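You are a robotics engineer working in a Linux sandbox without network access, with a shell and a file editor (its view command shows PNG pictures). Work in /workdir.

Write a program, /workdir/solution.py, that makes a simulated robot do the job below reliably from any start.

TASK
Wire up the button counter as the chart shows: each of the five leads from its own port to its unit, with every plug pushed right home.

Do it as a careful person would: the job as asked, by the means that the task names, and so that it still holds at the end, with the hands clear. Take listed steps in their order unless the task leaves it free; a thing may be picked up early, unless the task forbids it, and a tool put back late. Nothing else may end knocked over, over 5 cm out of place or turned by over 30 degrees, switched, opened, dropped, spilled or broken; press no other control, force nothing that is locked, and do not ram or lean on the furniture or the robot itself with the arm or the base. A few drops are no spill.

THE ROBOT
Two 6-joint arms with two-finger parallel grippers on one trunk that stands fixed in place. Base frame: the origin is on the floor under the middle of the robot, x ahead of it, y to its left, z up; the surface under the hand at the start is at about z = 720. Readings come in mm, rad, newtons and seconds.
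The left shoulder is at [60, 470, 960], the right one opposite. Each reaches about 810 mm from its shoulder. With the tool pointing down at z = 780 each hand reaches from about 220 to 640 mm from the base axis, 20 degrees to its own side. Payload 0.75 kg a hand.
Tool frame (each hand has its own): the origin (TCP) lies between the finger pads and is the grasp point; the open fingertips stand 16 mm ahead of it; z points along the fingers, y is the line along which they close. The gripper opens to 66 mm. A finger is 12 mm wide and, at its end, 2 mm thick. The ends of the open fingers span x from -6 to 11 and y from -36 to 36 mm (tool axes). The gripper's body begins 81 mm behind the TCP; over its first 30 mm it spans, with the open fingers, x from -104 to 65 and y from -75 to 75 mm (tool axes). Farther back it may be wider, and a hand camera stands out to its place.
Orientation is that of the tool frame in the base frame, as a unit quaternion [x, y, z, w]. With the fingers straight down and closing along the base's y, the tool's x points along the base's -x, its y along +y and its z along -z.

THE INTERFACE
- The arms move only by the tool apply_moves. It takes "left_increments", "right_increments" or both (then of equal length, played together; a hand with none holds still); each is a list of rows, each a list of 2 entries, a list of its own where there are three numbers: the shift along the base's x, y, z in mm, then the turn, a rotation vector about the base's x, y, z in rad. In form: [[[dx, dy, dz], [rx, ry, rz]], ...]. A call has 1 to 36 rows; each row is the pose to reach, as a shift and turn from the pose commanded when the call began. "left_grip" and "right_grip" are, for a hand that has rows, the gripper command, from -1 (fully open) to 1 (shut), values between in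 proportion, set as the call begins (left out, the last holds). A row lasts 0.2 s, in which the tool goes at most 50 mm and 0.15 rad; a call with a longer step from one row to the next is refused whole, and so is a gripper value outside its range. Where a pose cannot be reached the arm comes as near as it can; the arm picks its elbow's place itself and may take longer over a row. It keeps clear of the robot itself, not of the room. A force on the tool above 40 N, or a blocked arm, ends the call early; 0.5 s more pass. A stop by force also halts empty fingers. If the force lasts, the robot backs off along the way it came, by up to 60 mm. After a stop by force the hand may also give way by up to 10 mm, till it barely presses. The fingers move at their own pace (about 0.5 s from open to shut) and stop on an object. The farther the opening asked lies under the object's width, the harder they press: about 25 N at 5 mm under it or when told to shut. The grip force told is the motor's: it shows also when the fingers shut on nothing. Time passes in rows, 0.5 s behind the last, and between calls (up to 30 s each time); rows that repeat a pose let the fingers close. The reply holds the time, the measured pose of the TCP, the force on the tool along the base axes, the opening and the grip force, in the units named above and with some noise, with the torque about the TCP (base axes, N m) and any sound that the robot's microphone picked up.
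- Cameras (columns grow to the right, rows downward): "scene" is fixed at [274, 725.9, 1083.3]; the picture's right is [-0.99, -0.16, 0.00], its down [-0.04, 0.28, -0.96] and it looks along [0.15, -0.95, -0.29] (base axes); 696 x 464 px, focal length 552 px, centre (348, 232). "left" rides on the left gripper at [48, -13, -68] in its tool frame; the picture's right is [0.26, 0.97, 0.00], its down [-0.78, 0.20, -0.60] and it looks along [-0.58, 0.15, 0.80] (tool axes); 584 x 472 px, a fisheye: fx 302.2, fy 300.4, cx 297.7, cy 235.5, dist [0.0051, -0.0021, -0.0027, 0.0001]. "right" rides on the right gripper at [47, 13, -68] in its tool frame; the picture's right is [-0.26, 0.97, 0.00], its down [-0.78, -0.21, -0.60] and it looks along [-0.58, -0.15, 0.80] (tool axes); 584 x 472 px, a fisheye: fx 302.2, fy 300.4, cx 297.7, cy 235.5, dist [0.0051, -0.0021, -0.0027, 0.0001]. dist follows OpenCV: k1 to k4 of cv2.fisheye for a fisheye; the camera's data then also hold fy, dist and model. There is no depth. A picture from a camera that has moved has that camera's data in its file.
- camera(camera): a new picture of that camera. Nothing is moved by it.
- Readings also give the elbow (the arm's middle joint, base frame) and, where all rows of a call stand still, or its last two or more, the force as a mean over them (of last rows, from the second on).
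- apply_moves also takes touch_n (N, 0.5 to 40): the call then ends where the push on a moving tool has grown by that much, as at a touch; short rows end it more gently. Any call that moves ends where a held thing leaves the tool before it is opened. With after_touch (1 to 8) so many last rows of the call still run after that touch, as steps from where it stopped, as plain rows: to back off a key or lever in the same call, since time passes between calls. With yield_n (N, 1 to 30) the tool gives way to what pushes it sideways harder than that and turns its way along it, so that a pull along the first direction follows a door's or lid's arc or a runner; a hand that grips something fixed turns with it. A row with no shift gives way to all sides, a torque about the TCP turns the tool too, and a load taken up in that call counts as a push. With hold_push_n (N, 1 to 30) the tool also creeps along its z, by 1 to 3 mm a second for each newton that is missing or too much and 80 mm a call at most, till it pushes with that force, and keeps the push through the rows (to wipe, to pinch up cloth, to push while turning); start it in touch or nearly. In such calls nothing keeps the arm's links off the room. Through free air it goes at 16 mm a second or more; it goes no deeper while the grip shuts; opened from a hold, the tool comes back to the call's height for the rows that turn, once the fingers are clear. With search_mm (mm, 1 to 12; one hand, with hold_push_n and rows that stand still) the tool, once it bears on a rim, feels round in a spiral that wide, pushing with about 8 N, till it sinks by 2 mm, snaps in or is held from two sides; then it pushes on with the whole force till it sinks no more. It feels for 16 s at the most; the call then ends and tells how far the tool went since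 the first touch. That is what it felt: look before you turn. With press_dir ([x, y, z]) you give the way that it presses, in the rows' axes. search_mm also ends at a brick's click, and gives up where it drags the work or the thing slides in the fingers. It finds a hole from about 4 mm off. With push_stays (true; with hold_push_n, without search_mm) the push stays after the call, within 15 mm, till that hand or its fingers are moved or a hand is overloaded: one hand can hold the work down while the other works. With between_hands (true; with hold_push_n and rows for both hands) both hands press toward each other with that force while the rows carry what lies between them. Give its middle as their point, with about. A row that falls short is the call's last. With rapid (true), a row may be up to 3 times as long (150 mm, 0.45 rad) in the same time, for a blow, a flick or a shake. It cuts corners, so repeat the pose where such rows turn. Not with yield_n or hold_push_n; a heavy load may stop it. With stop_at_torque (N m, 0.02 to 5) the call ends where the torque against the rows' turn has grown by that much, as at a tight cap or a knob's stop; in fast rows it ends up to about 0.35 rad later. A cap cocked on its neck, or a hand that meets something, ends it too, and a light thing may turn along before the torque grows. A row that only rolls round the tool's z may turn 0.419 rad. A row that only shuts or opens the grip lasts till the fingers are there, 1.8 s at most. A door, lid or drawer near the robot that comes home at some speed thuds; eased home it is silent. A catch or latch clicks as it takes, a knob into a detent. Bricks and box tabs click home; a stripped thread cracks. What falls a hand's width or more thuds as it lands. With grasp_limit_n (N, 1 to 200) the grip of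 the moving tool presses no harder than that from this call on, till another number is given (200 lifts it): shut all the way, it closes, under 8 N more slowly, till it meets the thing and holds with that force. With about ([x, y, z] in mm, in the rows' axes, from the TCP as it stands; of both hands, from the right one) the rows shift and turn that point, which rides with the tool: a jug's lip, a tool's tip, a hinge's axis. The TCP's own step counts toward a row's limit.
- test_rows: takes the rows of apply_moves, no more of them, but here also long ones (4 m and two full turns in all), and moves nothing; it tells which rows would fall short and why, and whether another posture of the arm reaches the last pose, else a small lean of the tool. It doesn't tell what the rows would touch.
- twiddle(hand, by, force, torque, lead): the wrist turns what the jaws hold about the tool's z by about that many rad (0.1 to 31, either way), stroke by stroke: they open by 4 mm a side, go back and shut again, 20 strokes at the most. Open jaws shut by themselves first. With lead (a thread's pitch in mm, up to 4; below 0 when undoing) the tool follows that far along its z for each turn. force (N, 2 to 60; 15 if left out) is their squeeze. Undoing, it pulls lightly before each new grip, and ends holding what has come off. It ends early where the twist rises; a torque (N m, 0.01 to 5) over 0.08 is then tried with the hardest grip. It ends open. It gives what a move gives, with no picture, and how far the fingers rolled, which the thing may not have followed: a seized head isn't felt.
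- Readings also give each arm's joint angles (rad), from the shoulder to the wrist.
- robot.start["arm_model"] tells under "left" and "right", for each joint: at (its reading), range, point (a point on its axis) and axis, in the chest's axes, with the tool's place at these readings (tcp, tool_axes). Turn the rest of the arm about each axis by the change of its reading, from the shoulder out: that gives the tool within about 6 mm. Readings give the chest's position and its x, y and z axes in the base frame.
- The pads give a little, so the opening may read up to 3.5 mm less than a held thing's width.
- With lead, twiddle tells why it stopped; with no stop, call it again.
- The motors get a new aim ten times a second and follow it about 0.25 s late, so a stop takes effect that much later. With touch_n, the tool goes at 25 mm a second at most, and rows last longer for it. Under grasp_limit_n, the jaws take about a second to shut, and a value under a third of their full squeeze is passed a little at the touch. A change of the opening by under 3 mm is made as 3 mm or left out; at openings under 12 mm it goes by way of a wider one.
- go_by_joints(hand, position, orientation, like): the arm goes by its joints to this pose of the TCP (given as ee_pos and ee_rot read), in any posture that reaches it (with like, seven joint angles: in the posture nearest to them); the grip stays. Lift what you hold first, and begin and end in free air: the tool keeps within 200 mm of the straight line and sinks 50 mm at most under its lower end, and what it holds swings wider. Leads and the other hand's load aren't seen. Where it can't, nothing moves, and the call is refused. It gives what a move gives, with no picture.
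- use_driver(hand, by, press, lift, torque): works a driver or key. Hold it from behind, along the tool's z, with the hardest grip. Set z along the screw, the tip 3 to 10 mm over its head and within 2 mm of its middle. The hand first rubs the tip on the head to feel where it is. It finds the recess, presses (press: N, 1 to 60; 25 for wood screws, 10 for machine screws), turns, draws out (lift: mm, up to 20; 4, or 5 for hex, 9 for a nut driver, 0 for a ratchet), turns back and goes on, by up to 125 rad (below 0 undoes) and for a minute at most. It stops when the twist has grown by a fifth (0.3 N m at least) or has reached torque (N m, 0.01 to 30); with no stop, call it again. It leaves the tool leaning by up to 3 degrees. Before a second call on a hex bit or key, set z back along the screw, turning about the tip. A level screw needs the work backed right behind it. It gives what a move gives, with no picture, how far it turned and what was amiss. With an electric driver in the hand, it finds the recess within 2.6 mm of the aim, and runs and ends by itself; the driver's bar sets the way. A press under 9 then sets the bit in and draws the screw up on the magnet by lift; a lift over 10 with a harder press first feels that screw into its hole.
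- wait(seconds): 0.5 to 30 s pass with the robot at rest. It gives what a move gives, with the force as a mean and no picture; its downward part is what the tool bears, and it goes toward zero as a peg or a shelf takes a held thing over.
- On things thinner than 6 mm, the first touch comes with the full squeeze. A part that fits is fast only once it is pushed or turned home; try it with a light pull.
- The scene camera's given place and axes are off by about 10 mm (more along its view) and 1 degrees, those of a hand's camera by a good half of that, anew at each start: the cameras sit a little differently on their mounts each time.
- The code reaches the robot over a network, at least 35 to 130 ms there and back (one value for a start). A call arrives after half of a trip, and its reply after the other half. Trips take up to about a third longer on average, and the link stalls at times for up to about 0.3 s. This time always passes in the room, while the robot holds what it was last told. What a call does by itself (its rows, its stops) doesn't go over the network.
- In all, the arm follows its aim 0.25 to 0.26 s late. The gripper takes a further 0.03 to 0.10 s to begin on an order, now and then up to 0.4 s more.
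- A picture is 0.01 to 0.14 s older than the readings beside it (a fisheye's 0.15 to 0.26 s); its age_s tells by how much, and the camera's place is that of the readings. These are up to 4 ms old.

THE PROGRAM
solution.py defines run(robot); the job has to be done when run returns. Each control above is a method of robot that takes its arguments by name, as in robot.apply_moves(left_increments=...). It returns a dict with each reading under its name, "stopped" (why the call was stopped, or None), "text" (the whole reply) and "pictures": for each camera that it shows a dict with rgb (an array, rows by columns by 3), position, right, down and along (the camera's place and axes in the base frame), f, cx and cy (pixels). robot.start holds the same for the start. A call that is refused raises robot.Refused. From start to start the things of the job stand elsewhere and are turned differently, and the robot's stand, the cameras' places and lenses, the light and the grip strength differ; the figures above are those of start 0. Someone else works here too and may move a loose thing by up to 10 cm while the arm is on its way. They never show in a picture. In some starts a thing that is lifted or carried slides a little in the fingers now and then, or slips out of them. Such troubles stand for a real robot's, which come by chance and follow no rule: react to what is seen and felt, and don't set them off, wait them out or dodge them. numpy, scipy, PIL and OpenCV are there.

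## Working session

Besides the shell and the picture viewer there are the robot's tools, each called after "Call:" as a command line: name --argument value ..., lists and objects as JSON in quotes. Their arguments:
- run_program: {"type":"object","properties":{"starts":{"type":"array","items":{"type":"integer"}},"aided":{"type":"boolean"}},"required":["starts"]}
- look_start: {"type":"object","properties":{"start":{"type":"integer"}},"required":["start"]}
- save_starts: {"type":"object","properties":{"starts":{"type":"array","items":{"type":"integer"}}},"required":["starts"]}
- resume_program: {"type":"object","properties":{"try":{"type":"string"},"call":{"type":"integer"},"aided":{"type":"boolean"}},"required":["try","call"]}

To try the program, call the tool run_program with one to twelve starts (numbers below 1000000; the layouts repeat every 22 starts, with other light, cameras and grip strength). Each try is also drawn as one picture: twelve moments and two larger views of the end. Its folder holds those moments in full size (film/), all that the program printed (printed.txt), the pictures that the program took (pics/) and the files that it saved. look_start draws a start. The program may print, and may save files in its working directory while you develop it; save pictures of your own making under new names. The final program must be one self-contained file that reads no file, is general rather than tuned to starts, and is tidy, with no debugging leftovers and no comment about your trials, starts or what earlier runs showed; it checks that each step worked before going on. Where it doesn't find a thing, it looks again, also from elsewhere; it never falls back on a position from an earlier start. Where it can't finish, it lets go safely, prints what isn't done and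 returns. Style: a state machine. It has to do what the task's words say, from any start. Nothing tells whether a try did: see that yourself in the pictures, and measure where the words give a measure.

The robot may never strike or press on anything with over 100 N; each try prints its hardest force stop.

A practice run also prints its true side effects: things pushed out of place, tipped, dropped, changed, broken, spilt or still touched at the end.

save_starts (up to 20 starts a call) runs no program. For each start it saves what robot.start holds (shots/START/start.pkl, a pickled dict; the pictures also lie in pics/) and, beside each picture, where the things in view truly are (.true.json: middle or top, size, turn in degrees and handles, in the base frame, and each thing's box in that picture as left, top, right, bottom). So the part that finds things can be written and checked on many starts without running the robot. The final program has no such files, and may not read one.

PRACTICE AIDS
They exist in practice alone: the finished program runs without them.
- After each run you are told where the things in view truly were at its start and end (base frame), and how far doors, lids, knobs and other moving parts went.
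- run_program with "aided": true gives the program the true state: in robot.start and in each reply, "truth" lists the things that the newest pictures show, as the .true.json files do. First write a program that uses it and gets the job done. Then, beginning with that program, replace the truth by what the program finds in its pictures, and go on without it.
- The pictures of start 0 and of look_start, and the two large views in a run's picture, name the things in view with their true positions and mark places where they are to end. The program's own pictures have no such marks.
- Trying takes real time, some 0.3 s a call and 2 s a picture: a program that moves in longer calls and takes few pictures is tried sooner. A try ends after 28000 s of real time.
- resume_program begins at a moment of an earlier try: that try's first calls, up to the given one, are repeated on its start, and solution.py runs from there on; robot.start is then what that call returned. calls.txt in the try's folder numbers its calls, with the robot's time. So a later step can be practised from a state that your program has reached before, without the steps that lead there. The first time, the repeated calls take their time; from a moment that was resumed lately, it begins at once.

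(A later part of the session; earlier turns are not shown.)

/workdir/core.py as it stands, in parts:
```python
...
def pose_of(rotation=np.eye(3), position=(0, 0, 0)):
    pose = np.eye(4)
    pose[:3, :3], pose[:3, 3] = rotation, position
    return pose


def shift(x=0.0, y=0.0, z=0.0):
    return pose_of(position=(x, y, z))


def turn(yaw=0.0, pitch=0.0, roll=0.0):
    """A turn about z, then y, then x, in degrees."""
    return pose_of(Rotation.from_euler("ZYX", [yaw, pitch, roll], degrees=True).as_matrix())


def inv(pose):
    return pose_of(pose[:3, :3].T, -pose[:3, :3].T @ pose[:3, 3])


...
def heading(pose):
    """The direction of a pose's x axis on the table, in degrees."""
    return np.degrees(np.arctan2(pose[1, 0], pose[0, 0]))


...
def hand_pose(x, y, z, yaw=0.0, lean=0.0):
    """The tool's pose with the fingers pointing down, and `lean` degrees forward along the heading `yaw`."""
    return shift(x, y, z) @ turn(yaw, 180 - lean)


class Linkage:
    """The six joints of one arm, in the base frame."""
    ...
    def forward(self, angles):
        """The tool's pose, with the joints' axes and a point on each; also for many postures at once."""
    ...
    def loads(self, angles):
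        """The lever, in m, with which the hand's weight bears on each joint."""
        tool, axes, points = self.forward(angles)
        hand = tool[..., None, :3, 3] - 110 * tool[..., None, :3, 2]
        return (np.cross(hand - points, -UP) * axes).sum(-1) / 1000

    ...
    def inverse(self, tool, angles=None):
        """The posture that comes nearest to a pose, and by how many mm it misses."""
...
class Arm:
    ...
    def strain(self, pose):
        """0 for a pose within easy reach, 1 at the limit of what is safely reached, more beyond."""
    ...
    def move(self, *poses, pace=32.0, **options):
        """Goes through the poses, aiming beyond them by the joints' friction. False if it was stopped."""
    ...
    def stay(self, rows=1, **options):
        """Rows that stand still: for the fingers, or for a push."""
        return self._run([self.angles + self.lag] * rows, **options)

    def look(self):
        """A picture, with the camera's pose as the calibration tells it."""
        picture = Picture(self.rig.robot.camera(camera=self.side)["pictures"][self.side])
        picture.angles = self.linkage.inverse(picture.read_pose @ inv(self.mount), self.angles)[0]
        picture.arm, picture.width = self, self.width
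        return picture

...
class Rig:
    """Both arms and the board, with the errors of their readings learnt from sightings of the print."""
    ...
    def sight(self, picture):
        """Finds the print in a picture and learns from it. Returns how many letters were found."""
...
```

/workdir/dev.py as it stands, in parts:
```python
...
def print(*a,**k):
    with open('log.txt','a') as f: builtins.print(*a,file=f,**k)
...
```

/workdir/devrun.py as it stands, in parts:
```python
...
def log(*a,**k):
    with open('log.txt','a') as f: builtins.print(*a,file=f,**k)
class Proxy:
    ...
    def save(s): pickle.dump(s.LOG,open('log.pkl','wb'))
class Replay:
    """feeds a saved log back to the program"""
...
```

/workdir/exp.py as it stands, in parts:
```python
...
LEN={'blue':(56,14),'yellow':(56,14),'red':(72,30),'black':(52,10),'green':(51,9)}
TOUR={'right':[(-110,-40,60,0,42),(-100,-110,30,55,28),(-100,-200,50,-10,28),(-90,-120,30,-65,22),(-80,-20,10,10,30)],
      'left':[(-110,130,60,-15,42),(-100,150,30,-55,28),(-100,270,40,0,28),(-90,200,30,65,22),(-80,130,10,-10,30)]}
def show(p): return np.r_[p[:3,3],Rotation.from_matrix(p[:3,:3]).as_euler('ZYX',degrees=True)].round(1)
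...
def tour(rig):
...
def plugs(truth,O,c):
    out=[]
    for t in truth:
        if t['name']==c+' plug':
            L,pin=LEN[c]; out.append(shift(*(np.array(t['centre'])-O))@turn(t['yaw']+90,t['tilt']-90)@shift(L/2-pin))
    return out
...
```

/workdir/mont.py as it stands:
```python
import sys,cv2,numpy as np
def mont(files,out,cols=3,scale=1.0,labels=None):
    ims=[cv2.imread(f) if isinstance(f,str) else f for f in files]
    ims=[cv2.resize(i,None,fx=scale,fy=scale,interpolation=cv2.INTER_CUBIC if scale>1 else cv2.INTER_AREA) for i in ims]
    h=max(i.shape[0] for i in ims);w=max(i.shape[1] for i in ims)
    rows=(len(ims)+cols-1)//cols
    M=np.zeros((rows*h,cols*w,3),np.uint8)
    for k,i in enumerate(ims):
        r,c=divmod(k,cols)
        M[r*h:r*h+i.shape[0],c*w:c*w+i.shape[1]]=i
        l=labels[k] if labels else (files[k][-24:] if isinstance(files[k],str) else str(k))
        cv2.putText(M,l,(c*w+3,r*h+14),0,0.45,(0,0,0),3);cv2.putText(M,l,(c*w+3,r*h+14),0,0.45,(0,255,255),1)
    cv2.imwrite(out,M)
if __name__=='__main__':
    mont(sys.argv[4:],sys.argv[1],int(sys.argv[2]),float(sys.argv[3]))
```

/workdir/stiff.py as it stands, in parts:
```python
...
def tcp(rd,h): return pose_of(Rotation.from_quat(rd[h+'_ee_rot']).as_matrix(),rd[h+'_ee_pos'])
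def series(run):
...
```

View /workdir/tmp/m.png

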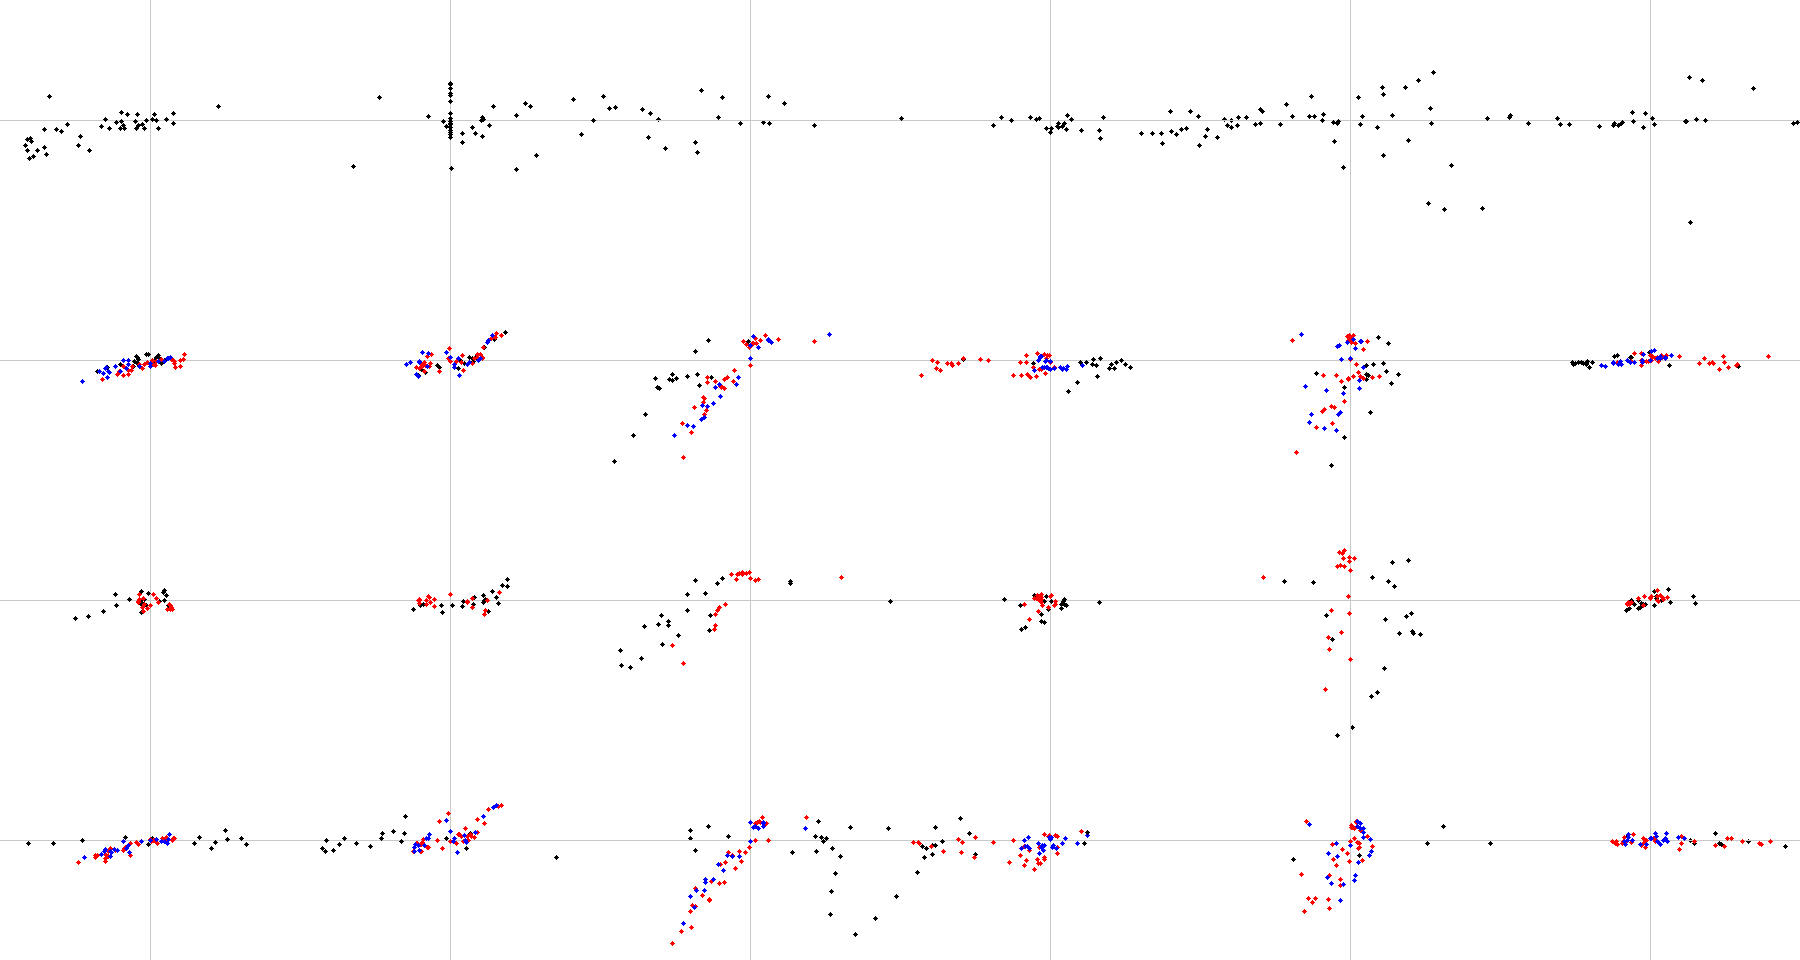

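```bash
cd /workdir; cat > tmp/t.py <<'E'
import sys; sys.path.insert(0,'/workdir')
from stiff import *
np.set_printoptions(precision=2,suppress=True,linewidth=200)
for run,h,lo,hi in [('011_start3','right',94,125),('011_start14','right',94,125),('011_start14','left',62,80)]:
    print(run,h)
    for n,seg,e,t,q in series(run)[h]:
        if lo<=n<hi-4: print(n,seg,(e*1000).round(0),t,((q-q0)*1000).round(0) if n>lo else q)
        q0=q
E
python3 tmp/t.py
```

```text
011_start3 right
94 1 [ 14.  -9.  -0. -39.   6.  33.] [-0.01 -0.38  0.81  0.07  0.42  0.03] [ 0.69  0.76  1.54 -0.54  0.31  0.7 ]
95 1 [  2. -11.   0. -31.   2.  25.] [-0.69 -0.67  0.89  0.01  0.65  0.02] [ 0. -1.  1. -4.  2. 21.]
96 1 [  2. -13.  -3. -28.   8.  23.] [-0.62 -0.59  1.26 -0.02  0.74 -0.04] [ -1.  -0.   4.   4. -10. -13.]
97 1 [  3.  -5. -12. -44.   5.  32.] [-0.15 -1.48 -1.89 -0.23 -0.64 -0.09] [ -6.  -0.  -8.  38.   8. -35.]
98 1 [  4.   3. -10. -51.   4.  40.] [-0.13 -0.14 -1.16 -0.12 -0.48 -0.04] [ -6.   0. -18.  28.   7. -34.]
99 1 [  1.  10. -13. -45.  -0.  28.] [-0.01 -0.46 -1.79 -0.13 -0.78 -0.02] [ -3.   1. -14.  14.  10. -13.]
100 1 [ -4.  15. -20. -51.  -7.  34.] [-1.08  1.56 -3.63 -0.32 -1.89 -0.03] [ -0.   3. -10.  26.  12. -30.]
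101 1 [-10.  19. -26. -50. -15.  29.] [-1.32  2.68 -4.83 -0.42 -2.7  -0.03] [  1.   5. -12.  17.  15. -18.]
102 1 [-15.  21. -30. -58. -24.  36.] [-1.77  3.33 -6.49 -0.61 -3.71 -0.07] [ -0.   6. -14.  27.  15. -30.]
103 2 [0. 0. 0. 0. 0. 0.] [-0.38  0.33  0.07 -0.04  0.04 -0.  ] [ 3.  4. -7.  3.  9. -5.]
104 2 [ -5.   9. -16.   8.   4. -17.] [-0.81 -0.26 -1.85 -0.24 -0.81 -0.03] [-0. -0. -2.  7.  2. -2.]
105 2 [-10.  14. -22.   5.  -4. -14.] [-0.55  0.18 -3.94 -0.31 -2.11 -0.04] [ -0.   4. -12.  17.  16. -21.]
106 2 [-16.  17. -28.   8. -12. -22.] [-0.78  2.45 -4.35 -0.37 -2.72 -0.06] [  1.   5. -11.  11.  15. -10.]
107 2 [-19.  17. -21.   0. -18.  -9.] [-1.4   2.24 -3.83 -0.39 -2.48 -0.02] [ 3.  9. -9.  1. -1. -6.]
108 2 [-21.  19. -19.  -1. -17.  -3.] [-1.7   3.12 -3.12 -0.31 -2.2   0.05] [ 2.  6. -2. -5. -8.  1.]
109 2 [-20.   2. -17.   2.  -3. -13.] [-1.11 -0.88 -2.89 -0.35 -1.33 -0.04] [-1.  0. -1.  9. -0. -4.]
110 2 [-19. -14. -14.   6.   6. -13.] [-2.13 -2.11 -1.66 -0.4  -0.31 -0.02] [ -1.  -0.  -2.   8.   6. -13.]
111 2 [-20.   2. -14.  -3. -11.  -3.] [-0.93 -0.53 -2.4  -0.28 -1.23 -0.  ] [ 1.  0. -1. -4.  2.  3.]
112 2 [-14.   8. -25.  -7.  -5.   3.] [-1.43 -0.52 -4.45 -0.42 -2.2   0.01] [-0.  1. -2.  3.  3. -1.]
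113 2 [-10.  13. -34.  -1.  -6.  -7.] [-0.08 -0.05 -5.06 -0.34 -2.81 -0.02] [ 2.  2. -6. -8. 10. 16.]
114 2 [-23.  -2.  -6.   6. -20. -20.] [-1.46  0.98 -1.62 -0.33 -1.06 -0.06] [ 1.  1.  1. -4. -3.  2.]
115 2 [-31. -10.   4.  -2.  -5. -10.] [-2.7   0.8   0.81 -0.28  0.54 -0.  ] [ -5.  -5.  18.  11. -32. -22.]
116 2 [-18.   4. -22.  -3.   4.   1.] [-1.57 -1.89 -3.04 -0.3  -1.15  0.08] [ 0. -1. -2. -2.  7.  1.]
117 2 [-11. -13.  10.  -5.  -5.   5.] [-1.01  0.93  1.17 -0.04  0.57  0.02] [  3.  -1.   4. -26.  -6.  33.]
118 2 [  0. -20.   8.  -2.   2.  -4.] [-0.84 -0.56  1.32 -0.05  0.84 -0.02] [ -1. -10.  36. -33. -20.  47.]
119 2 [  6. -18.   8.  -4.  -1.   5.] [-0.19 -0.27  1.36  0.1   0.69  0.03] [  4. -18.  34. -29. -10.  33.]
120 2 [  8. -14.   2.  -4.   5.   7.] [ 0.23 -0.24  1.56  0.13  0.73  0.02] [  9. -20.  39. -34. -18.  41.]
011_start14 right
94 1 [ 11. -10.  -8. -40.  10.  30.] [ 0.22 -0.95 -1.03 -0.12 -0.28 -0.05] [ 0.77  0.67  1.75 -0.89  0.22  1.17]
95 1 [ 11. -13.   9. -41.   8.  35.] [ 0.14 -1.43 -0.    0.02  0.16  0.02] [  5.  -0.   1. -10.   9.   8.]
96 1 [ 10. -15.   8. -34.   5.  37.] [-0.06 -0.48  1.1   0.09  0.38  0.02] [  1.  -1.   2. -11.  -2.   6.]
97 1 [  2. -17.  -2. -62.   3.  55.] [-0.11 -1.48 -0.86 -0.09 -0.09 -0.02] [ -3.   0.  -6.  36.   1. -16.]
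98 1 [  2. -10.  -5. -60.   4.  51.] [-0.12 -0.9  -0.79 -0.1  -0.13 -0.04] [ -6.  -1. -11.  28.  -0. -32.]
99 1 [  1.  -3.  -4. -59.   4.  50.] [-0.13 -1.1  -1.42 -0.14 -0.34 -0.03] [ -5.   0. -15.  30.   2. -35.]
100 1 [ -5.   3. -12. -54.  -0.  42.] [-0.52 -0.45 -2.85 -0.25 -0.87 -0.01] [ -1.   1.  -6.  25.   5. -28.]
101 1 [-12.   7. -18. -49.  -9.  34.] [-1.3   1.48 -4.06 -0.44 -1.42 -0.06] [  1.   2.  -7.  25.  11. -27.]
102 1 [-19.  12. -27. -40. -16.  20.] [-1.42  2.59 -5.85 -0.51 -2.33 -0.02] [  1.   2.  -6.  22.   8. -22.]
103 1 [-25.  18. -35. -34. -21.  14.] [-1.91  3.86 -6.9  -0.7  -2.86 -0.09] [  0.   2.  -6.  24.   8. -28.]
104 2 [0. 0. 0. 0. 0. 0.] [-0.04  1.1  -0.09  0.01 -0.24  0.01] [ 2.  1. -3.  7.  6. -3.]
105 2 [ -4.   7. -14.   6.   9. -10.] [-0.24  0.62 -1.63 -0.13 -0.63 -0.01] [ -2.   0.   0.  19.  -6. -20.]
106 2 [-10.  12. -21.   1.   2.  -8.] [-0.71  0.91 -3.39 -0.29 -1.41 -0.01] [ -0.   2.  -8.  29.  10. -32.]
107 2 [-16.  15. -27.   3.  -3. -12.] [-1.14  2.96 -3.8  -0.36 -1.79 -0.02] [  0.   3.  -8.  22.   9. -26.]
108 2 [-17.  20. -24. -13.  -9.   8.] [-1.52  4.09 -3.35 -0.35 -1.75 -0.02] [ 1.  5. -4. -2. -1. -1.]
109 2 [-22.  21. -20.  -9. -10.   4.] [-1.87  4.37 -2.83 -0.35 -1.49 -0.02] [  5.   8.  -5. -22.  -5.  24.]
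110 2 [-20.   2. -17.   2.   4. -10.] [-1.17  0.23 -2.65 -0.24 -0.92  0.03] [ -2.   1.  -2.  26.  -1. -25.]
111 2 [-18. -16. -10.  -3.   9.  -4.] [-1.4  -1.46 -1.05 -0.24  0.02 -0.04] [ -2.   0.  -5.  38.   9. -41.]
112 2 [-20.   1. -12. -11.  -6.   6.] [-1.41 -0.22 -2.06 -0.27 -0.67 -0.  ] [  2.   1.   1. -26.   1.  25.]
113 2 [-15.   8. -25.  -3.   2.   0.] [-1.31 -0.26 -4.5  -0.42 -1.64  0.01] [ 1.  0. -1. -1.  1.  4.]
114 2 [-11.  11. -30.  -5.  -5.  -2.] [-1.02  0.98 -5.55 -0.52 -2.41 -0.04] [ 2.  3. -9.  8. 15.  0.]
115 2 [-22.  -1.  -8. -10. -10.   5.] [-1.83  2.42 -1.08 -0.25 -0.55 -0.04] [ -2.  -0.   5.  -7. -12.  -2.]
116 2 [-30.  -9.   2.  -5.   5.   3.] [-2.2   0.71  0.85 -0.13  0.67 -0.01] [ -5.  -5.  17. -18. -31.   6.]
117 2 [-18.   4. -20.  -4.  10.   3.] [-2.05 -1.62 -2.62 -0.29 -0.47  0.06] [ 1. -0. -5. 12. 12. -4.]
118 2 [ -9. -11.   6. -12.   3.  13.] [-1.51  0.13  1.07 -0.02  0.73  0.03] [  4.   1.   2. -40.   0.  49.]
119 2 [  5. -15.   6. -10.   4.  16.] [-0.13 -0.6   1.18  0.09  0.54  0.02] [ -2.  -8.  28. -52.  -6.  58.]
120 2 [  7. -16.   6.   1.   5.   3.] [-0.21 -0.93  0.87  0.09  0.45  0.04] [ 11. -12.  27. -61.  -5.  75.]
011_start14 left
62 0 [  8. -17. -15.  -2.  19.   9.] [-0.69 -1.17  1.07  0.14  1.51  0.1 ] [ 1.03  1.04  0.96 -0.73  0.89  1.36]
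63 0 [ -4. -13. -25.   7.  27.   2.] [-1.58 -0.63  1.28  0.01  1.57  0.09] [ 1. -8. 16. -1. -2.  7.]
64 0 [ -2.  -3. -37.   5.  28.  -5.] [ 0.1  -1.54 -1.42 -0.32 -0.54 -0.01] [-8. -1. -7.  7.  2. -6.]
65 0 [ -4.   6. -37.   7.  28.  -7.] [ 1.06 -0.75 -1.68 -0.2  -1.26 -0.05] [ -5.   0. -19.   4.   4. -12.]
66 0 [ -4.  15. -42.   5.  29.  -4.] [ 0.12 -0.34 -1.64 -0.34 -1.34 -0.07] [ -6.   0. -16.   7.   4. -16.]
67 0 [ -9.  16. -40.  -4.  16.  -2.] [ 0.02  0.05 -2.96 -0.56 -2.72 -0.04] [ -0.  10. -23.  15.  18. -16.]
68 0 [-15.  21. -49.  -2.  12.  -5.] [-0.73  0.26 -3.9  -0.9  -3.68 -0.09] [  0.   6. -12.   5.   8. -11.]
69 0 [-21.  26. -59.  -4.  10. -11.] [-1.4   1.72 -3.36 -0.86 -3.87 -0.1 ] [ -0.   6. -13.   8.   8.  -9.]
70 0 [-28.  24. -54. -11.   1.  -8.] [-2.09  1.86 -4.53 -1.12 -5.12 -0.03] [  1.  14. -28.  14.  15. -17.]
71 0 [-34.  26. -58. -13.  -6.  -9.] [-2.32  2.6  -4.38 -1.17 -5.43 -0.08] [  0.  10. -21.   9.  13. -13.]
72 1 [0. 0. 0. 0. 0. 0.] [-0.67  0.7   1.4   0.12  1.16  0.02] [  4.  10. -14.  -0.   0.  -8.]
73 1 [ -5.  10. -16.   2.  -4. -10.] [ 0.63 -0.95 -1.71 -0.21 -1.3  -0.05] [-1.  1. -7.  4. 10. -4.]
74 1 [ -5.  17. -16.  -1.  -9.  -5.] [ 0.01 -0.07 -1.99 -0.29 -1.98  0.02] [ 0.  1. -1.  0.  0. -0.]
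75 1 [ -5.  22. -16.  -4. -10.  -2.] [-0.13  0.93 -0.97 -0.11 -1.5   0.03] [ 0.  3. -2.  0. -4.  2.]
```

```bash
cd /workdir; python3 - <<'E'
import re
s=open('exp.py').read()
s=s.replace("""TOUR={'right':[(-110,-40,60,0,42),(-100,-110,30,55,28),(-100,-200,50,-10,28),(-90,-120,30,-65,22),(-80,-20,10,10,30)],
      'left':[(-110,130,60,-15,42),(-100,150,30,-55,28),(-100,270,40,0,28),(-90,200,30,65,22),(-80,130,10,-10,30)]}""",
"""TOUR={'right':[(-110,-40,60,0,42),(-90,-60,40,75,25),(-90,-150,60,5,35),(-80,-40,40,-45,25),(-70,-10,20,10,35),(-70,-270,60,-10,25)],
      'left':[(-110,130,60,-15,42),(-90,110,40,-75,25),(-80,200,70,-5,38),(-80,110,40,30,30),(-70,100,20,-10,38),(-70,300,60,-10,35)]}""")
open('exp.py','w').write(s)
E
cat > solution.py <<'E'
import sys; sys.path.insert(0,'/workdir')
from exp import *
def run(robot):
    r=Proxy(robot)
    try: go(r)
    except Exception: log(traceback.format_exc())
    r.save()
def go(r):
    rig=Rig(r); O=tour(rig); a=rig.arms[0]
    a.move(hand_pose(-250,-300,220,0,5),pace=44,opening=66); a.look(); truth=r.truth
    for c in ['yellow','green','black','red','blue']:
        ps=plugs(truth,O,c)
        if not ps: continue
        P=min(ps,key=lambda p:p[1,3]); log('==',c,show(P))
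        P=shift(P[0,3],P[1,3],-38)@turn(heading(P))
        for yaw,lean,h,ahead in [(0,20,40,0),(0,0,25,10),(45,20,25,5),(90,35,14,14),(90,0,25,14),(140,25,25,14)]:
            T=P@shift(-12)@turn(yaw)@hand_pose(ahead,0,h,0,lean)
            if a.strain(T)>1 or T[0,3]>-60: continue
            a.move(shift(z=25)@T,T); a.stay(1); n=rig.sight(a.look()); log(yaw,lean,n,r.n)
        a.move(shift(z=60)@a.pose)
E
```

```text
(no output)
```

Call:
run_program --starts '[17,9]' --aided true

```text
start 17: the program ran to its end; ended at 134 s after 97 calls; force stops 0; side effects: none; picture: runs/012_start17/film.png
truly, at the start (base frame, mm): blue lead middle [380.0, 24.0, 722.0]; blue plug middle [380.0, 210.0, 726.0], turned 0.0 degrees; blue plug middle [380.0, -162.0, 726.0], turned 180.0 degrees; red lead middle [305.0, -79.0, 722.0]; red plug middle [319.0, 195.0, 726.0], turned -3.0 degrees; red plug middle [291.0, -353.0, 726.0], turned 177.0 degrees; black lead middle [239.0, -76.0, 722.0]; black plug middle [223.0, 227.0, 726.0], turned 3.0 degrees; black plug middle [255.0, -379.0, 726.0], turned -177.0 degrees; green lead middle [369.0, -238.0, 722.0]; green plug middle [366.0, 6.0, 726.0], turned 1.0 degrees; green plug middle [372.0, -481.0, 726.0], turned -179.0 degrees; yellow lead middle [443.0, -84.0, 722.0]; yellow plug middle [462.0, 91.0, 726.0], turned -6.0 degrees; yellow plug middle [423.0, -259.0, 726.0], turned 174.0 degrees
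truly, at the end (base frame, mm): blue lead middle [379.0, 24.0, 722.0]; blue plug middle [380.0, 210.0, 726.0], turned 0.0 degrees; blue plug middle [379.0, -162.0, 726.0], turned -177.0 degrees; red lead middle [305.0, -79.0, 722.0]; red plug middle [319.0, 194.0, 726.0], turned -3.0 degrees; red plug middle [291.0, -353.0, 726.0], turned 177.0 degrees; black lead middle [239.0, -76.0, 722.0]; black plug middle [223.0, 227.0, 726.0], turned 3.0 degrees; black plug middle [255.0, -379.0, 726.0], turned -177.0 degrees; green lead middle [368.0, -238.0, 722.0]; green plug middle [366.0, 6.0, 726.0], turned 1.0 degrees; green plug middle [372.0, -481.0, 726.0], turned -179.0 degrees; yellow lead middle [443.0, -84.0, 722.0]; yellow plug middle [462.0, 91.0, 726.0], turned -6.0 degrees; yellow plug middle [423.0, -259.0, 726.0], turned 174.0 degrees; wiring chart middle [776.0, -50.0, 853.0], turned -90.0 degrees

start 9: the program ran to its end; ended at 129 s after 100 calls; force stops 0; side effects: none; picture: runs/012_start9/film.png
truly, at the start (base frame, mm): blue lead middle [406.0, 164.0, 722.0]; blue plug middle [432.0, 348.0, 726.0], turned -8.0 degrees; blue plug middle [379.0, -20.0, 726.0], turned 172.0 degrees; red lead middle [290.0, -35.0, 722.0]; red plug middle [295.0, 239.0, 726.0], turned -1.0 degrees; red plug middle [285.0, -309.0, 726.0], turned 179.0 degrees; black lead middle [342.0, -112.0, 722.0]; black plug middle [367.0, 191.0, 726.0], turned -5.0 degrees; black plug middle [317.0, -415.0, 726.0], turned 175.0 degrees; green lead middle [418.0, -40.0, 722.0]; green plug middle [458.0, 200.0, 726.0], turned -10.0 degrees; green plug middle [377.0, -281.0, 726.0], turned 170.0 degrees; yellow lead middle [445.0, -100.0, 722.0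]; yellow plug middle [465.0, 75.0, 726.0], turned -7.0 degrees; yellow plug middle [425.0, -275.0, 726.0], turned 173.0 degrees
truly, at the end (base frame, mm): blue lead middle [402.0, 164.0, 722.0]; blue plug middle [432.0, 348.0, 726.0], turned -8.0 degrees; blue plug middle [374.0, -20.0, 726.0], turned 177.0 degrees; red lead middle [290.0, -35.0, 722.0]; red plug middle [295.0, 239.0, 726.0], turned -1.0 degrees; red plug middle [285.0, -309.0, 726.0], turned 179.0 degrees; black lead middle [342.0, -112.0, 722.0]; black plug middle [367.0, 191.0, 726.0], turned -5.0 degrees; green lead middle [417.0, -40.0, 722.0]; green plug middle [458.0, 200.0, 726.0], turned -10.0 degrees; green plug middle [377.0, -281.0, 726.0], turned 170.0 degrees; yellow lead middle [445.0, -100.0, 722.0]; yellow plug middle [465.0, 75.0, 726.0], turned -7.0 degrees; yellow plug middle [425.0, -275.0, 726.0], turned 173.0 degrees; new sieve middle [337.0, 440.0, 733.0], turned -90.0 degrees; clamp nut middle [407.0, 650.0, 869.0], turned -90.0 degrees
```

```bash
cd /workdir; head -13 runs/012_start17/log.txt; head -13 runs/012_start9/log.txt; tail -n +14 runs/012_start17/log.txt | tr '\n' ';'; python3 - <<'E'
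import glob,cv2
from mont import mont
f=sorted(glob.glob('runs/012_start17/pics/*right.png'))[8:]
print(len(f))
mont([cv2.imread(x)[0:230,150:440] for x in f],'tmp/m.png',6,1.1,[x[-13:] for x in f])
E
```

```text
right (-110, -40, 60, 0, 42) strain 0.01 err [ 1.9 -2.8 -0.5] 51 [-4.5  5.9 11.1] [-1.4  2.2 -0.5]
right (-90, -60, 40, 75, 25) strain 0.04 err [ 2.   2.7 -0. ] 25 [ -9.9  -2.7 -10.6] [ 0.1 -1.5 -0.6]
right (-90, -150, 60, 5, 35) strain 0.35 err [-4.9 -3.2  1. ] 45 [ 0.3 -0.2  1.3] [-0.2 -0.  -0.2]
right (-80, -40, 40, -45, 25) strain 0.00 err [ 2.2 -0.3  3.6] 28 [1.6 0.5 0.9] [-0.2 -0.  -0. ]
right (-70, -10, 20, 10, 35) strain 0.00 err [7.  0.5 7.6] 35 [0.2 0.  0. ] [0.1 0.  0. ]
right (-70, -270, 60, -10, 25) strain 0.34 err [-4.5  3.1 -7.4] 24 [ 0.1 -0.2 -0.3] [0. 0. 0.]
left (-110, 130, 60, -15, 42) strain 0.07 err [3.9 5.6 2.8] 29 [-1.4 -0.7  4.5] [-0.3 -3.3  3.2]
left (-90, 110, 40, -75, 25) strain 0.01 err [-0.  -1.2  0.6] 22 [ 5.1  2.9 -3.2] [-0.8 -0.5  0.1]
left (-80, 200, 70, -5, 38) strain 0.01 err [-7.   0.2  1.9] 42 [-0.3 -0.5 -0.3] [-0.1 -0.1  0. ]
left (-80, 110, 40, 30, 30) strain 0.11 err [ 1.9 -3.6  4.6] 21 [0.5 0.3 0.7] [ 0.1 -0.  -0.1]
left (-70, 100, 20, -10, 38) strain 0.00 err [ 8.2 -0.7  5.9] 15 [ 0.2 -0.1  0. ] [-0.  0. -0.]
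left (-70, 300, 60, -10, 35) strain 0.89 err [-5.4 -3.6 -5. ] 17 [-0.  -0.1  0.2] [-0.  0.  0.]
board [494.4  -50.63 764.55] 0.15695716366452803 [495 -50 764]
right (-110, -40, 60, 0, 42) strain 0.00 err [ 6.4 -3.6  0. ] 40 [-13.1   8.5  18.5] [0.8 2.5 0.6]
right (-90, -60, 40, 75, 25) strain 0.02 err [-0.8  2.2 -0.2] 25 [-0.7 -0.8  2.1] [-0.6 -0.9  0. ]
right (-90, -150, 60, 5, 35) strain 0.20 err [-7.4  0.2  3.6] 36 [-0.2 -0.3 -0.7] [ 0.1  0.2 -0. ]
right (-80, -40, 40, -45, 25) strain 0.05 err [-0.3  5.4 -0.4] 28 [-0.4  1.3  2.6] [0.5 0.1 0.1]
right (-70, -10, 20, 10, 35) strain 0.00 err [8.9 2.6 6.5] 33 [-0.7  0.1  0.8] [-0.2  0.   0. ]
right (-70, -270, 60, -10, 25) strain 0.21 err [-1.8  5.1 -7.7] 21 [-0.1 -0.4 -0.4] [-0.  0.  0.]
left (-110, 130, 60, -15, 42) strain 0.00 err [2.8 5.  2.4] 26 [-18.9   6.4   3.7] [-0.3 -4.3  0.2]
left (-90, 110, 40, -75, 25) strain 0.01 err [ 1.  -1.8 -1.2] 26 [-1.6 -6.   2.3] [1.  2.2 0.7]
left (-80, 200, 70, -5, 38) strain 0.00 err [-5.4  4.1  2.1] 36 [ 0.8 -1.5 -0.3] [-0.3 -0.1  0.2]
left (-80, 110, 40, 30, 30) strain 0.13 err [ 0.9 -4.1  1.7] 15 [-0.7 -0.4  0.8] [-0.3 -0.   0.1]
left (-70, 100, 20, -10, 38) strain 0.00 err [ 8.  -0.2  6.1] 13 [0. 0. 0.] [0. 0. 0.]
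left (-70, 300, 60, -10, 35) strain 0.79 err [-5.9 -2.9 -5.9] 13 [0. 0. 0.] [0. 0. 0.]
board [501.58 -52.2  768.55] -0.2695911585027591 [495 -50 764]
== yellow [ -73.5 -222.9  -38.   -96.     0.     0. ];0 20 3 32;0 0 2 35;45 20 12 38;== green [-122.7 -447.5  -38.   -89.     0.     0. ];0 20 0 42;0 0 0 45;45 20 4 48;90 0 6 51;140 25 19 54;== black [-239.2 -345.   -38.   -87.     0.     0. ];0 20 10 58;0 0 0 61;45 20 0 64;90 0 16 67;== red [-204.3 -309.   -38.   -93.     0.     0. ];0 20 0 71;0 0 0 74;45 20 3 77;90 0 16 80;== blue [-115. -126.  -38.  -90.    0.    0.];0 20 2 84;0 0 0 87;45 20 16 90;90 35 18 93;90 0 16 96;21
```

View /workdir/tmp/m.png

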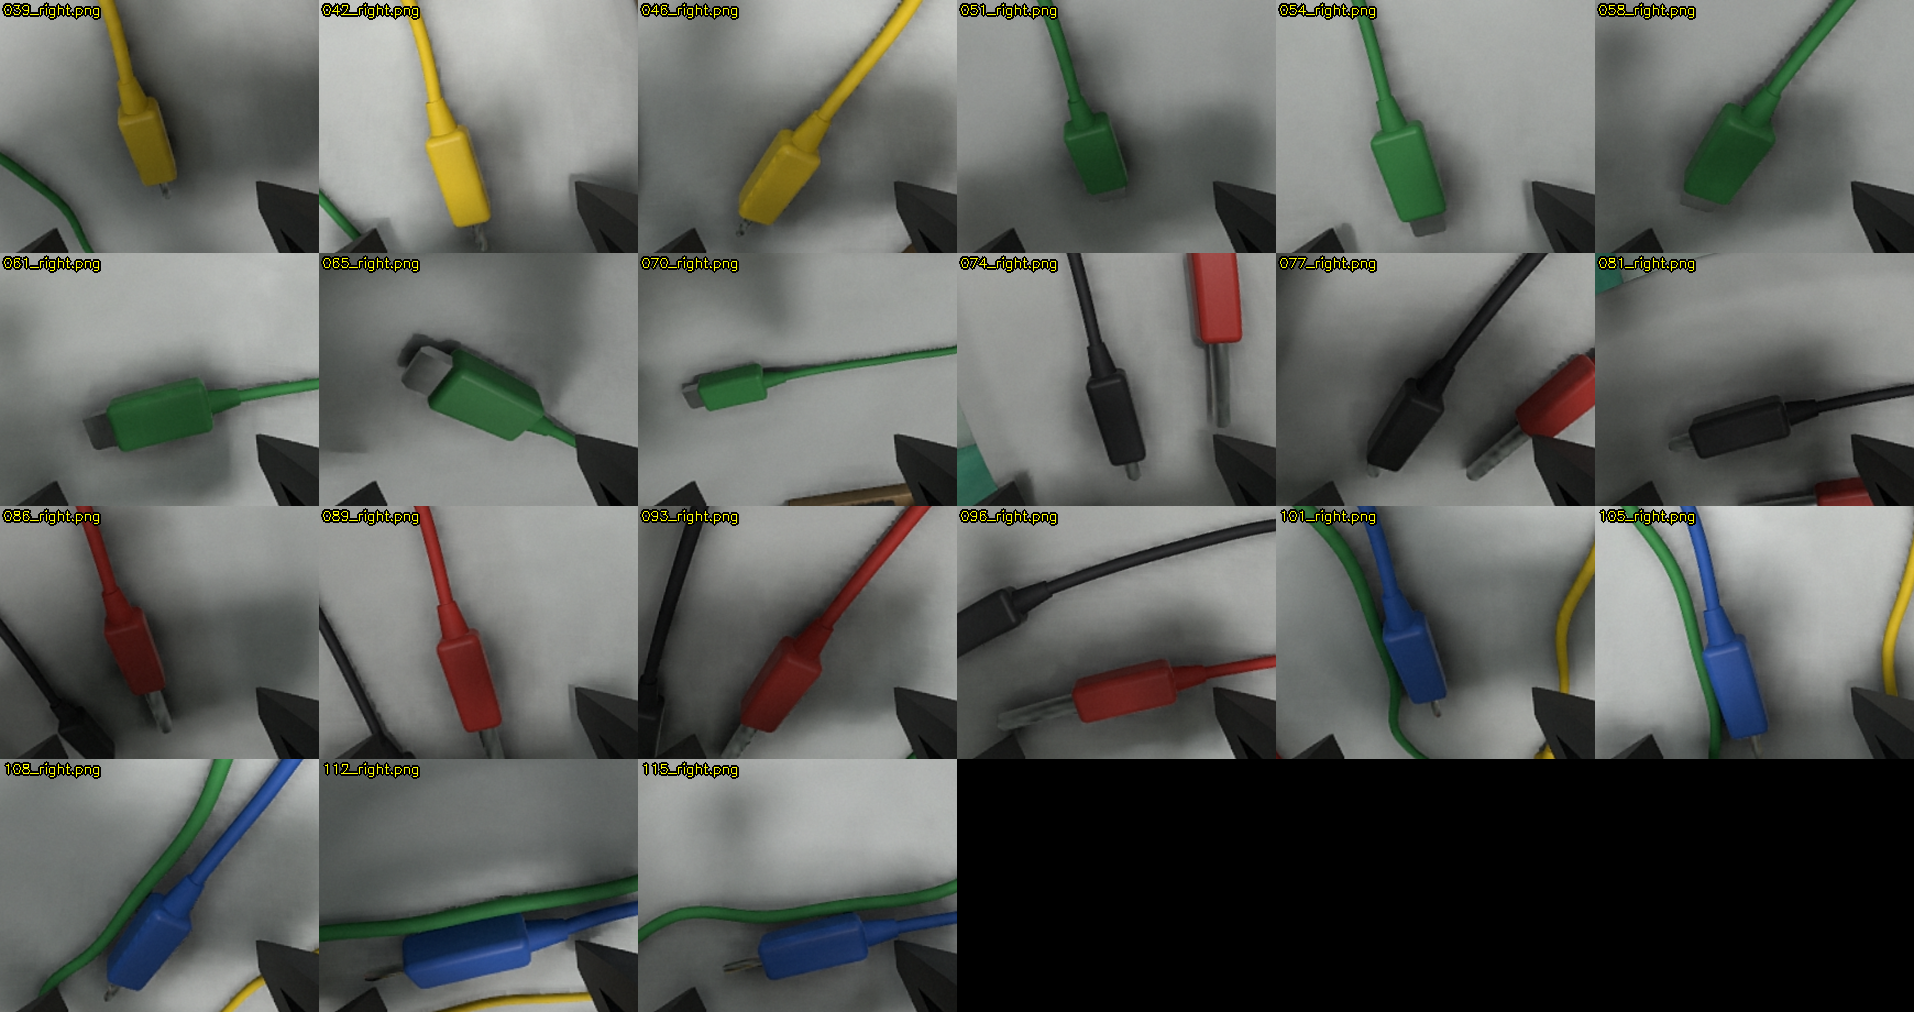

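```bash
cd /workdir; cat > tmp/t.py <<'E'
import sys; sys.path.insert(0,'/workdir')
from stiff import *
np.set_printoptions(precision=0,suppress=True,linewidth=200)
for run,h in [('012_start17','right'),('012_start9','left')]:
    L=Replay(run).L; K=Linkage(L[0][2],h); cmd=tcp(L[0][2],h); qp=None
    for n,(name,k,rep) in enumerate(L[:70]):
        if name!='apply_moves' or h+'_increments' not in k: continue
        rows=[pose_of(Rotation.from_rotvec(rv).as_matrix()@cmd[:3,:3],cmd[:3,3]+d) for d,rv in k[h+'_increments']]
        q=K.inverse(tcp(rep,h),np.array(rep[h+'_joint angles'])[K.JOINTS])[0]
        Q=[K.inverse(p,q)[0] for p in rows[-3:]]; cmd=rows[-1]
        print(n,len(rows),'e',(Q[-1]-q)*1000,'lastrow',(Q[-2]-Q[-3])*1000 if len(Q)>2 else '',q*100,[x for x in rep['text'].split('\n') if not x.startswith(('left','right','chest','time'))])
E
python3 tmp/t.py
```

```text
2 9 e [  7.  19. -28.  14.  13.  -3.] lastrow [  15.  123.  -16. -275.  -42.  287.] [ 103.   54.  183. -113.   68.  190.] []
4 13 e [  5.   8. -15. -32. -26.  24.] lastrow [ -16.   21.  -42.   -4.   77. -105.] [  66.   55.  176.   55.   56. -102.] []
6 13 e [  6.   1. -18.  15.  10.  -9.] lastrow [ 17.   1.  -2. -21.  69. 113.] [  81.   36.  210. -106.   47.  167.] []
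8 10 e [ -2.  16. -40.  17.  11.  -7.] lastrow [   4.   62. -120.   45.   83.   52.] [ 96.  84. 120. -42. 125. 193.] []
10 10 e [ -5. -11. -24.  22.  14. -27.] lastrow [-10. -13.  41. -46. -87. -47.] [ 97.  73. 159. -80.  57. 146.] []
12 8 e [  3.   5. -10.  -8.   7.  14.] lastrow [-90. -57.  52.  65.  -7. -94.] [ 50.  23. 219. -59.  46. 122.] []
14 6 e [  9.  17.   1. -13.  -8.  18.] lastrow [ -22. -111.   14.   51.  157.  -89.] [ 40. -40. 238.   2. 107.  41.] []
28 3 e [ 14.  13.  -8.  -6. -11.  19.] lastrow [ 99. -33. -47. -12.  99.  97.] [ 59. -50. 228.  -1. 128.  60.] []
30 18 e [-14.  10. -14.  17. -14.  -9.] lastrow [  0.  52.  17. -13. -57.  17.] [ 63.  70. 160. -26. 115. 247.] []
31 1 e [-13.  10. -14.  17. -14.  -9.] lastrow  [ 63.  70. 160. -26. 115. 247.] []
33 6 e [-14.  21. -11.  40.  -7. -43.] lastrow [  0.  80.  -0.   1. -59.  -2.] [ 48.  59. 184.   4.  72. 217.] []
34 1 e [-14.  21. -12.  40.  -7. -43.] lastrow  [ 48.  59. 184.   4.  71. 217.] []
36 10 e [ -0.  20. -26.  18.   8. -16.] lastrow [  0.  81. -17. -26. -52.  49.] [ 64.  62. 182. -45.  75. 190.] []
37 1 e [ -0.  19. -27.  18.   8. -16.] lastrow  [ 64.  62. 182. -45.  75. 190.] []
39 3 e [ -0.  -8. -26.  15.   3. -13.] lastrow [  0. -67. -24.  27.  67. -41.] [ 64.  50. 180. -38.  89. 180.] []
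40 10 e [-17.  24. -12.  17. -11. -18.] lastrow [  0. 100.   4. -49. -68.  64.] [ 16.  36. 224. -54.  67. 221.] []
41 1 e [-17.  24. -12.  18. -11. -19.] lastrow  [ 16.  36. 224. -54.  67. 221.] []
43 6 e [-13.  26. -24.  35.  -2. -45.] lastrow [  0.  98.   0.   4. -82.  -5.] [-11.  39. 224.   5.  51. 146.] []
44 1 e [-12.  25. -23.  35.  -2. -45.] lastrow  [-11.  39. 224.   5.  51. 146.] []
46 11 e [  6.  32. -25.  31.   8. -22.] lastrow [   0.  112.  -18. -219.  -54.  230.] [   6.   35.  240. -101.   28.  183.] []
47 1 e [  6.  32. -25.  32.   8. -23.] lastrow  [   6.   35.  240. -101.   28.  183.] []
49 10 e [ 16.  26. -25. -34.  -7.  36.] lastrow [ -0.  74.   0.   0. -79.  -0.] [ -8.  42. 218.   8.  55. -13.] []
50 1 e [ 16.  25. -24. -34.  -7.  38.] lastrow  [ -8.  42. 218.   8.  55. -13.] []
52 11 e [  9.  17.  -4.  72. -39. -68.] lastrow [   0.   90.   -6.  157.  -40. -175.] [ -29.   41.  235.  120.   47. -225.] []
53 1 e [  9.  17.  -3.  73. -39. -69.] lastrow  [ -29.   41.  235.  119.   47. -224.] []
55 3 e [ 11.  -7.   1.  26. -43. -13.] lastrow [  -0. -101.  -22. -155.   61.  177.] [ -29.   22.  233.   89.   58. -191.] []
56 24 e [ 567.  251. -153. -661.  619. 2775.] lastrow [ -1.  95.  16. -52. -93.  60.] [  3.   4. 262.  27.   5. -27.] []
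57 1 e [ 566.  252. -154. -616.  619. 2748.] lastrow  [  3.   4. 262.  22.   5. -25.] []
59 18 e [-105.  454.   62. 1474.  233.  -94.] lastrow [   0.  159.  -43.  133.  -24. -169.] [ 36.  20. 263.   0.  35. 193.] []
60 1 e [-105.  453.   62. 1474.  233.  -94.] lastrow  [ 36.  20. 263.   0.  35. 193.] []
62 10 e [  76.  283. -191. 1487.  123.  227.] lastrow [ -1. 122. -38.  44. -77. -52.] [  67.   26.  267. -111.   37.  251.] []
63 1 e [  76.  283. -191. 1487.  123.  230.] lastrow  [  67.   26.  267. -111.   37.  251.] []
65 10 e [ 417.  424. -314.   61.  490. 1898.] lastrow [  5.  94. -12.  15. -70. -13.] [ 36.  25. 256.  13.  35.  23.] []
66 1 e [ 418.  424. -315.   61.  490. 1898.] lastrow  [ 36.  25. 256.  13.  35.  23.] []
68 3 e [ 415.  427. -252.   63.  400. 1898.] lastrow [   2. -105.   16.   -6.   86.   12.] [ 35.   1. 253.  10.  61.  27.] []
69 18 e [ -45.  117.  200. 1199. -309.  460.] lastrow [ -1. 107.  -5. 104. -67.   0.] [ 65.  37. 228. -34.  79. 259.] []
1 9 e [  7.  20.   8. -19. -24.  17.] lastrow [-144.  -61.   96.    9.  -52. -146.] [ 29. -35. 234.  -1. 106.  30.] []
15 10 e [  7.  22. -29.   5.  15.   2.] lastrow [  35.  112. -110. -141.   22.  126.] [ 104.   53.  185. -124.   52.  181.] []
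17 11 e [  5.  16. -22. -42. -20.  37.] lastrow [ -14.   26.  -51.   12.   80. -105.] [ 75.  62. 163.  45.  60. -82.] []
19 13 e [  9.  25. -32.  10.  17.  -1.] lastrow [ 13.  24. -10. -23.  74. 106.] [ 88.  44. 191. -97.  60. 162.] []
21 7 e [ -1.  18. -38.  17.  12.  -4.] lastrow [  10.   87. -162.   55.  111.   37.] [101.  89. 111. -52. 124. 176.] []
23 8 e [ -4.  -5. -22.   2.  13.  -8.] lastrow [-12. -16.  54. -66. -93. -19.] [ 98.  75. 155. -86.  61. 152.] []
25 6 e [  3.  10. -10. -28.  13.  35.] lastrow [-90. -83.  96. -19. -58. -51.] [  63.   28.  219. -110.   31.  151.] []
27 7 e [ 15.  18.  12. -22. -20.  26.] lastrow [-106.  -90.    2.   50.  169. -105.] [ 22. -43. 237.   6. 111.  22.] []
```

```bash
cd /workdir; cat > lagfit.py <<'E'
import sys; sys.path.insert(0,'/workdir')
from stiff import *
from scipy.optimize import least_squares
np.set_printoptions(precision=1,suppress=True,linewidth=200)
def data(run,h,hi=999):
    L=Replay(run).L; K=Linkage(L[0][2],h); cmd=tcp(L[0][2],h); D=[]; qp=K.at
    for n,(name,k,rep) in enumerate(L[:hi]):
        if name!='apply_moves' or h+'_increments' not in k: continue
        if rep['stopped'] or 'hold_push_n' in k: break
        rows=[cmd]+[pose_of(Rotation.from_rotvec(rv).as_matrix()@cmd[:3,:3],cmd[:3,3]+d) for d,rv in k[h+'_increments']]
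        q=K.inverse(tcp(rep,h),np.array(rep[h+'_joint angles'])[K.JOINTS])[0]; cmd=rows[-1]
        Q=[];qq=q
        for p in rows[::-1]: qq=K.inverse(p,qq)[0]; Q.insert(0,qq)
        p,ax,pt=K.forward(Q[-1]); J=np.c_[np.cross(ax,p[:3,3]-pt),ax].T; J[3:]=p[:3,:3].T@J[3:]
        if np.abs(Q[-1]-q).max()>0.15: print(run,h,n,'lost',rep['text'].split('\n')[-3:]); break
        D.append(dict(n=n,Q=np.array(Q),q=q,Ji=np.linalg.inv(J),load=K.loads(q)))
    return D
def model(D,off,sag,band):
    lag=np.zeros(6);E=[];V=[]
    for d in D:
        for dq in np.diff(d['Q'],axis=0): lag=np.clip(lag+dq,-band,band)
        E.append(d['Q'][-1]+d['Ji']@off-d['q']-lag+sag*d['load'])
    return np.array(E)*1000
if __name__=='__main__':
  for run,h in [('012_start17','right'),('012_start9','right'),('012_start9','left'),('012_start17','left'),('011_start3','right'),('010_start3','right')]:
    D=data(run,h)
    sc=np.r_[5,5,5,.02,.02,.02,[.05]*6,[.01]*6]
    f=lambda x:np.r_[model(D,*(x*sc).reshape(3,6)).ravel()/2,x[:12]*.5]
    r=least_squares(f,np.r_[np.zeros(12),np.ones(6)*.7],loss='soft_l1');x=(r.x*sc).reshape(3,6)
    E=model(D,*x); print(run,h,len(D),'off',x[0,:3],x[0,3:]*1000,'sag',x[1]*1000,'band',x[2]*1000,'rms',E.std(0))
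    if run=='012_start17' and h=='right':
        for d,e in zip(D,E):
            if len(d['Q'])>2: print(d['n'],e,(d['Q'][-2]-d['Q'][-3])*1000)
E
python3 lagfit.py
```

```text
012_start17 right 56 lost ["right joints allow a turn about the tool's z of: [3.316, -3.316]", 'chest position: [-0.1, 0.1, 960.0]', 'chest axes: [[1.0, 0.0, 0.0], [0.0, 1.0, 0.0], [0.0, 0.0, 1.0]]']
012_start17 right 26 off [ 0.3 -0.5  7.8] [-18.1 -15.6   0.9] sag [  0.   38.3  35.1 294.9  66.9  -0. ] band [ 5.  10.3  4.3  0.9  1.2  6.5] rms [1.5 3.4 3.6 3.1 2.8 5.2]
2 [ 1.1  2.   5.1 -3.9  1.2 11. ] [  14.8  123.4  -16.4 -275.   -42.4  286.6]
4 [-2.   0.5 -1.3  1.5 -2.8 -9. ] [ -15.7   21.3  -42.    -4.1   77.2 -105.3]
6 [-2.4 -0.3  4.2  1.3 -5.4 -2.6] [ 16.9   0.6  -1.7 -20.6  69.3 113.5]
8 [-1.6  2.8 -4.8  4.5  0.8 -2.2] [   3.9   62.1 -120.    44.8   83.4   51.9]
10 [-2.3 -6.1  5.4  7.2 -6.  -2.3] [ -9.8 -12.7  41.1 -46.2 -87.3 -46.9]
12 [ 3.6  0.7  7.1 -5.7 -2.8 14.9] [-90.1 -57.4  52.1  64.5  -7.5 -94.1]
14 [ 2.1  8.7  1.2 -2.   2.4  8.2] [ -22.2 -110.6   13.6   50.9  156.9  -89.3]
28 [ 1.1  8.3 -2.4  1.8 -3.2  2.1] [ 98.6 -33.3 -47.2 -11.9  98.6  97.2]
30 [ 0.1 -0.3 -7.5  0.1  0.3  0.5] [  0.   52.1  16.7 -12.6 -56.6  16.8]
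33 [ 0.4  3.8 -1.8  1.8  2.1  2.6] [ -0.   79.9  -0.4   1.5 -59.4  -2.1]
36 [ 0.6  0.1  3.7 -2.5  3.3  1.4] [  0.1  80.8 -17.5 -26.1 -51.9  49. ]
39 [ 0.4 -5.4  0.4 -1.8 -2.3 10.3] [  0.  -66.8 -24.   27.5  67.2 -41.4]
40 [-3.  -1.1  0.2 -2.6 -1.3  0.3] [  0.   99.6   3.6 -49.4 -67.7  64.1]
43 [-0.3 -3.8  0.3  5.4 -5.1 -4.8] [  0.   97.7   0.2   4.4 -82.2  -5.3]
46 [-1.   1.3  2.4  2.2  1.9 -1.6] [   0.3  111.6  -17.8 -219.   -54.3  230. ]
49 [-1.8 -0.1 -4.1  2.5 -2.7 -0.1] [  0.   74.1   0.3   0.2 -79.   -0.3]
52 [-1.5 -1.4 -1.4 -0.9 -2.  -2.7] [   0.    89.7   -6.3  157.6  -39.7 -174.9]
55 [ 0.2 -0.4 -0.3 -2.9  0.1 -1.2] [  -0.1 -100.6  -21.8 -155.2   61.4  177. ]
012_start9 right 72 lost ["right joints allow a turn about the tool's z of: [3.84, -2.618]", 'chest position: [-0.1, 0.2, 960.0]', 'chest axes: [[1.0, 0.0, 0.0], [0.0, 1.0, 0.0], [0.0, 0.0, 1.0]]']
012_start9 right 37 off [-0.2  0.2  6.6] [-14.5 -13.5  -2.2] sag [-0.  43.8 32.5 11.6 -7.   0. ] band [ 4.7 10.2  3.6  2.9 -0.   4.1] rms [2.5 3.8 4.8 5.5 3.6 5.3]
012_start9 left 8 off [ 0.3 -0.3 10.5] [ 18.8 -13.9   2.9] sag [ -0.   34.4  36.2 -32.  -75.5   0. ] band [ 4.3  9.   7.6 -6.1  3.5 -0. ] rms [2.5 4.8 2.9 5.  1.3 4.3]
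012_start17 left 8 off [ 0.3  0.1 12. ] [ 20.7 -15.5  -0.6] sag [  0.   51.5  32.9 122.6  98.2   0. ] band [ 5.4 12.6  6.1  1.1  2.8  9.3] rms [2.6 3.3 3.6 3.9 4.9 3.1]
011_start3 right 18 off [-0.3  0.   6.7] [-11.2 -17.   -0.9] sag [ -0.   41.2  35.9 120.6 200.    0.2] band [ 5.9 12.1  8.7  2.6  1.   6.6] rms [5.2 4.6 6.9 6.6 8.1 4.4]
010_start3 right 17 off [-0.4 -0.3  6.4] [-10.6 -17.1  -1.4] sag [  0.   46.4  22.1  96.9 135.8  -0. ] band [ 5.3 10.4  8.5  1.3  2.1  3.9] rms [2.  2.1 2.9 3.4 3.1 3.4]
```

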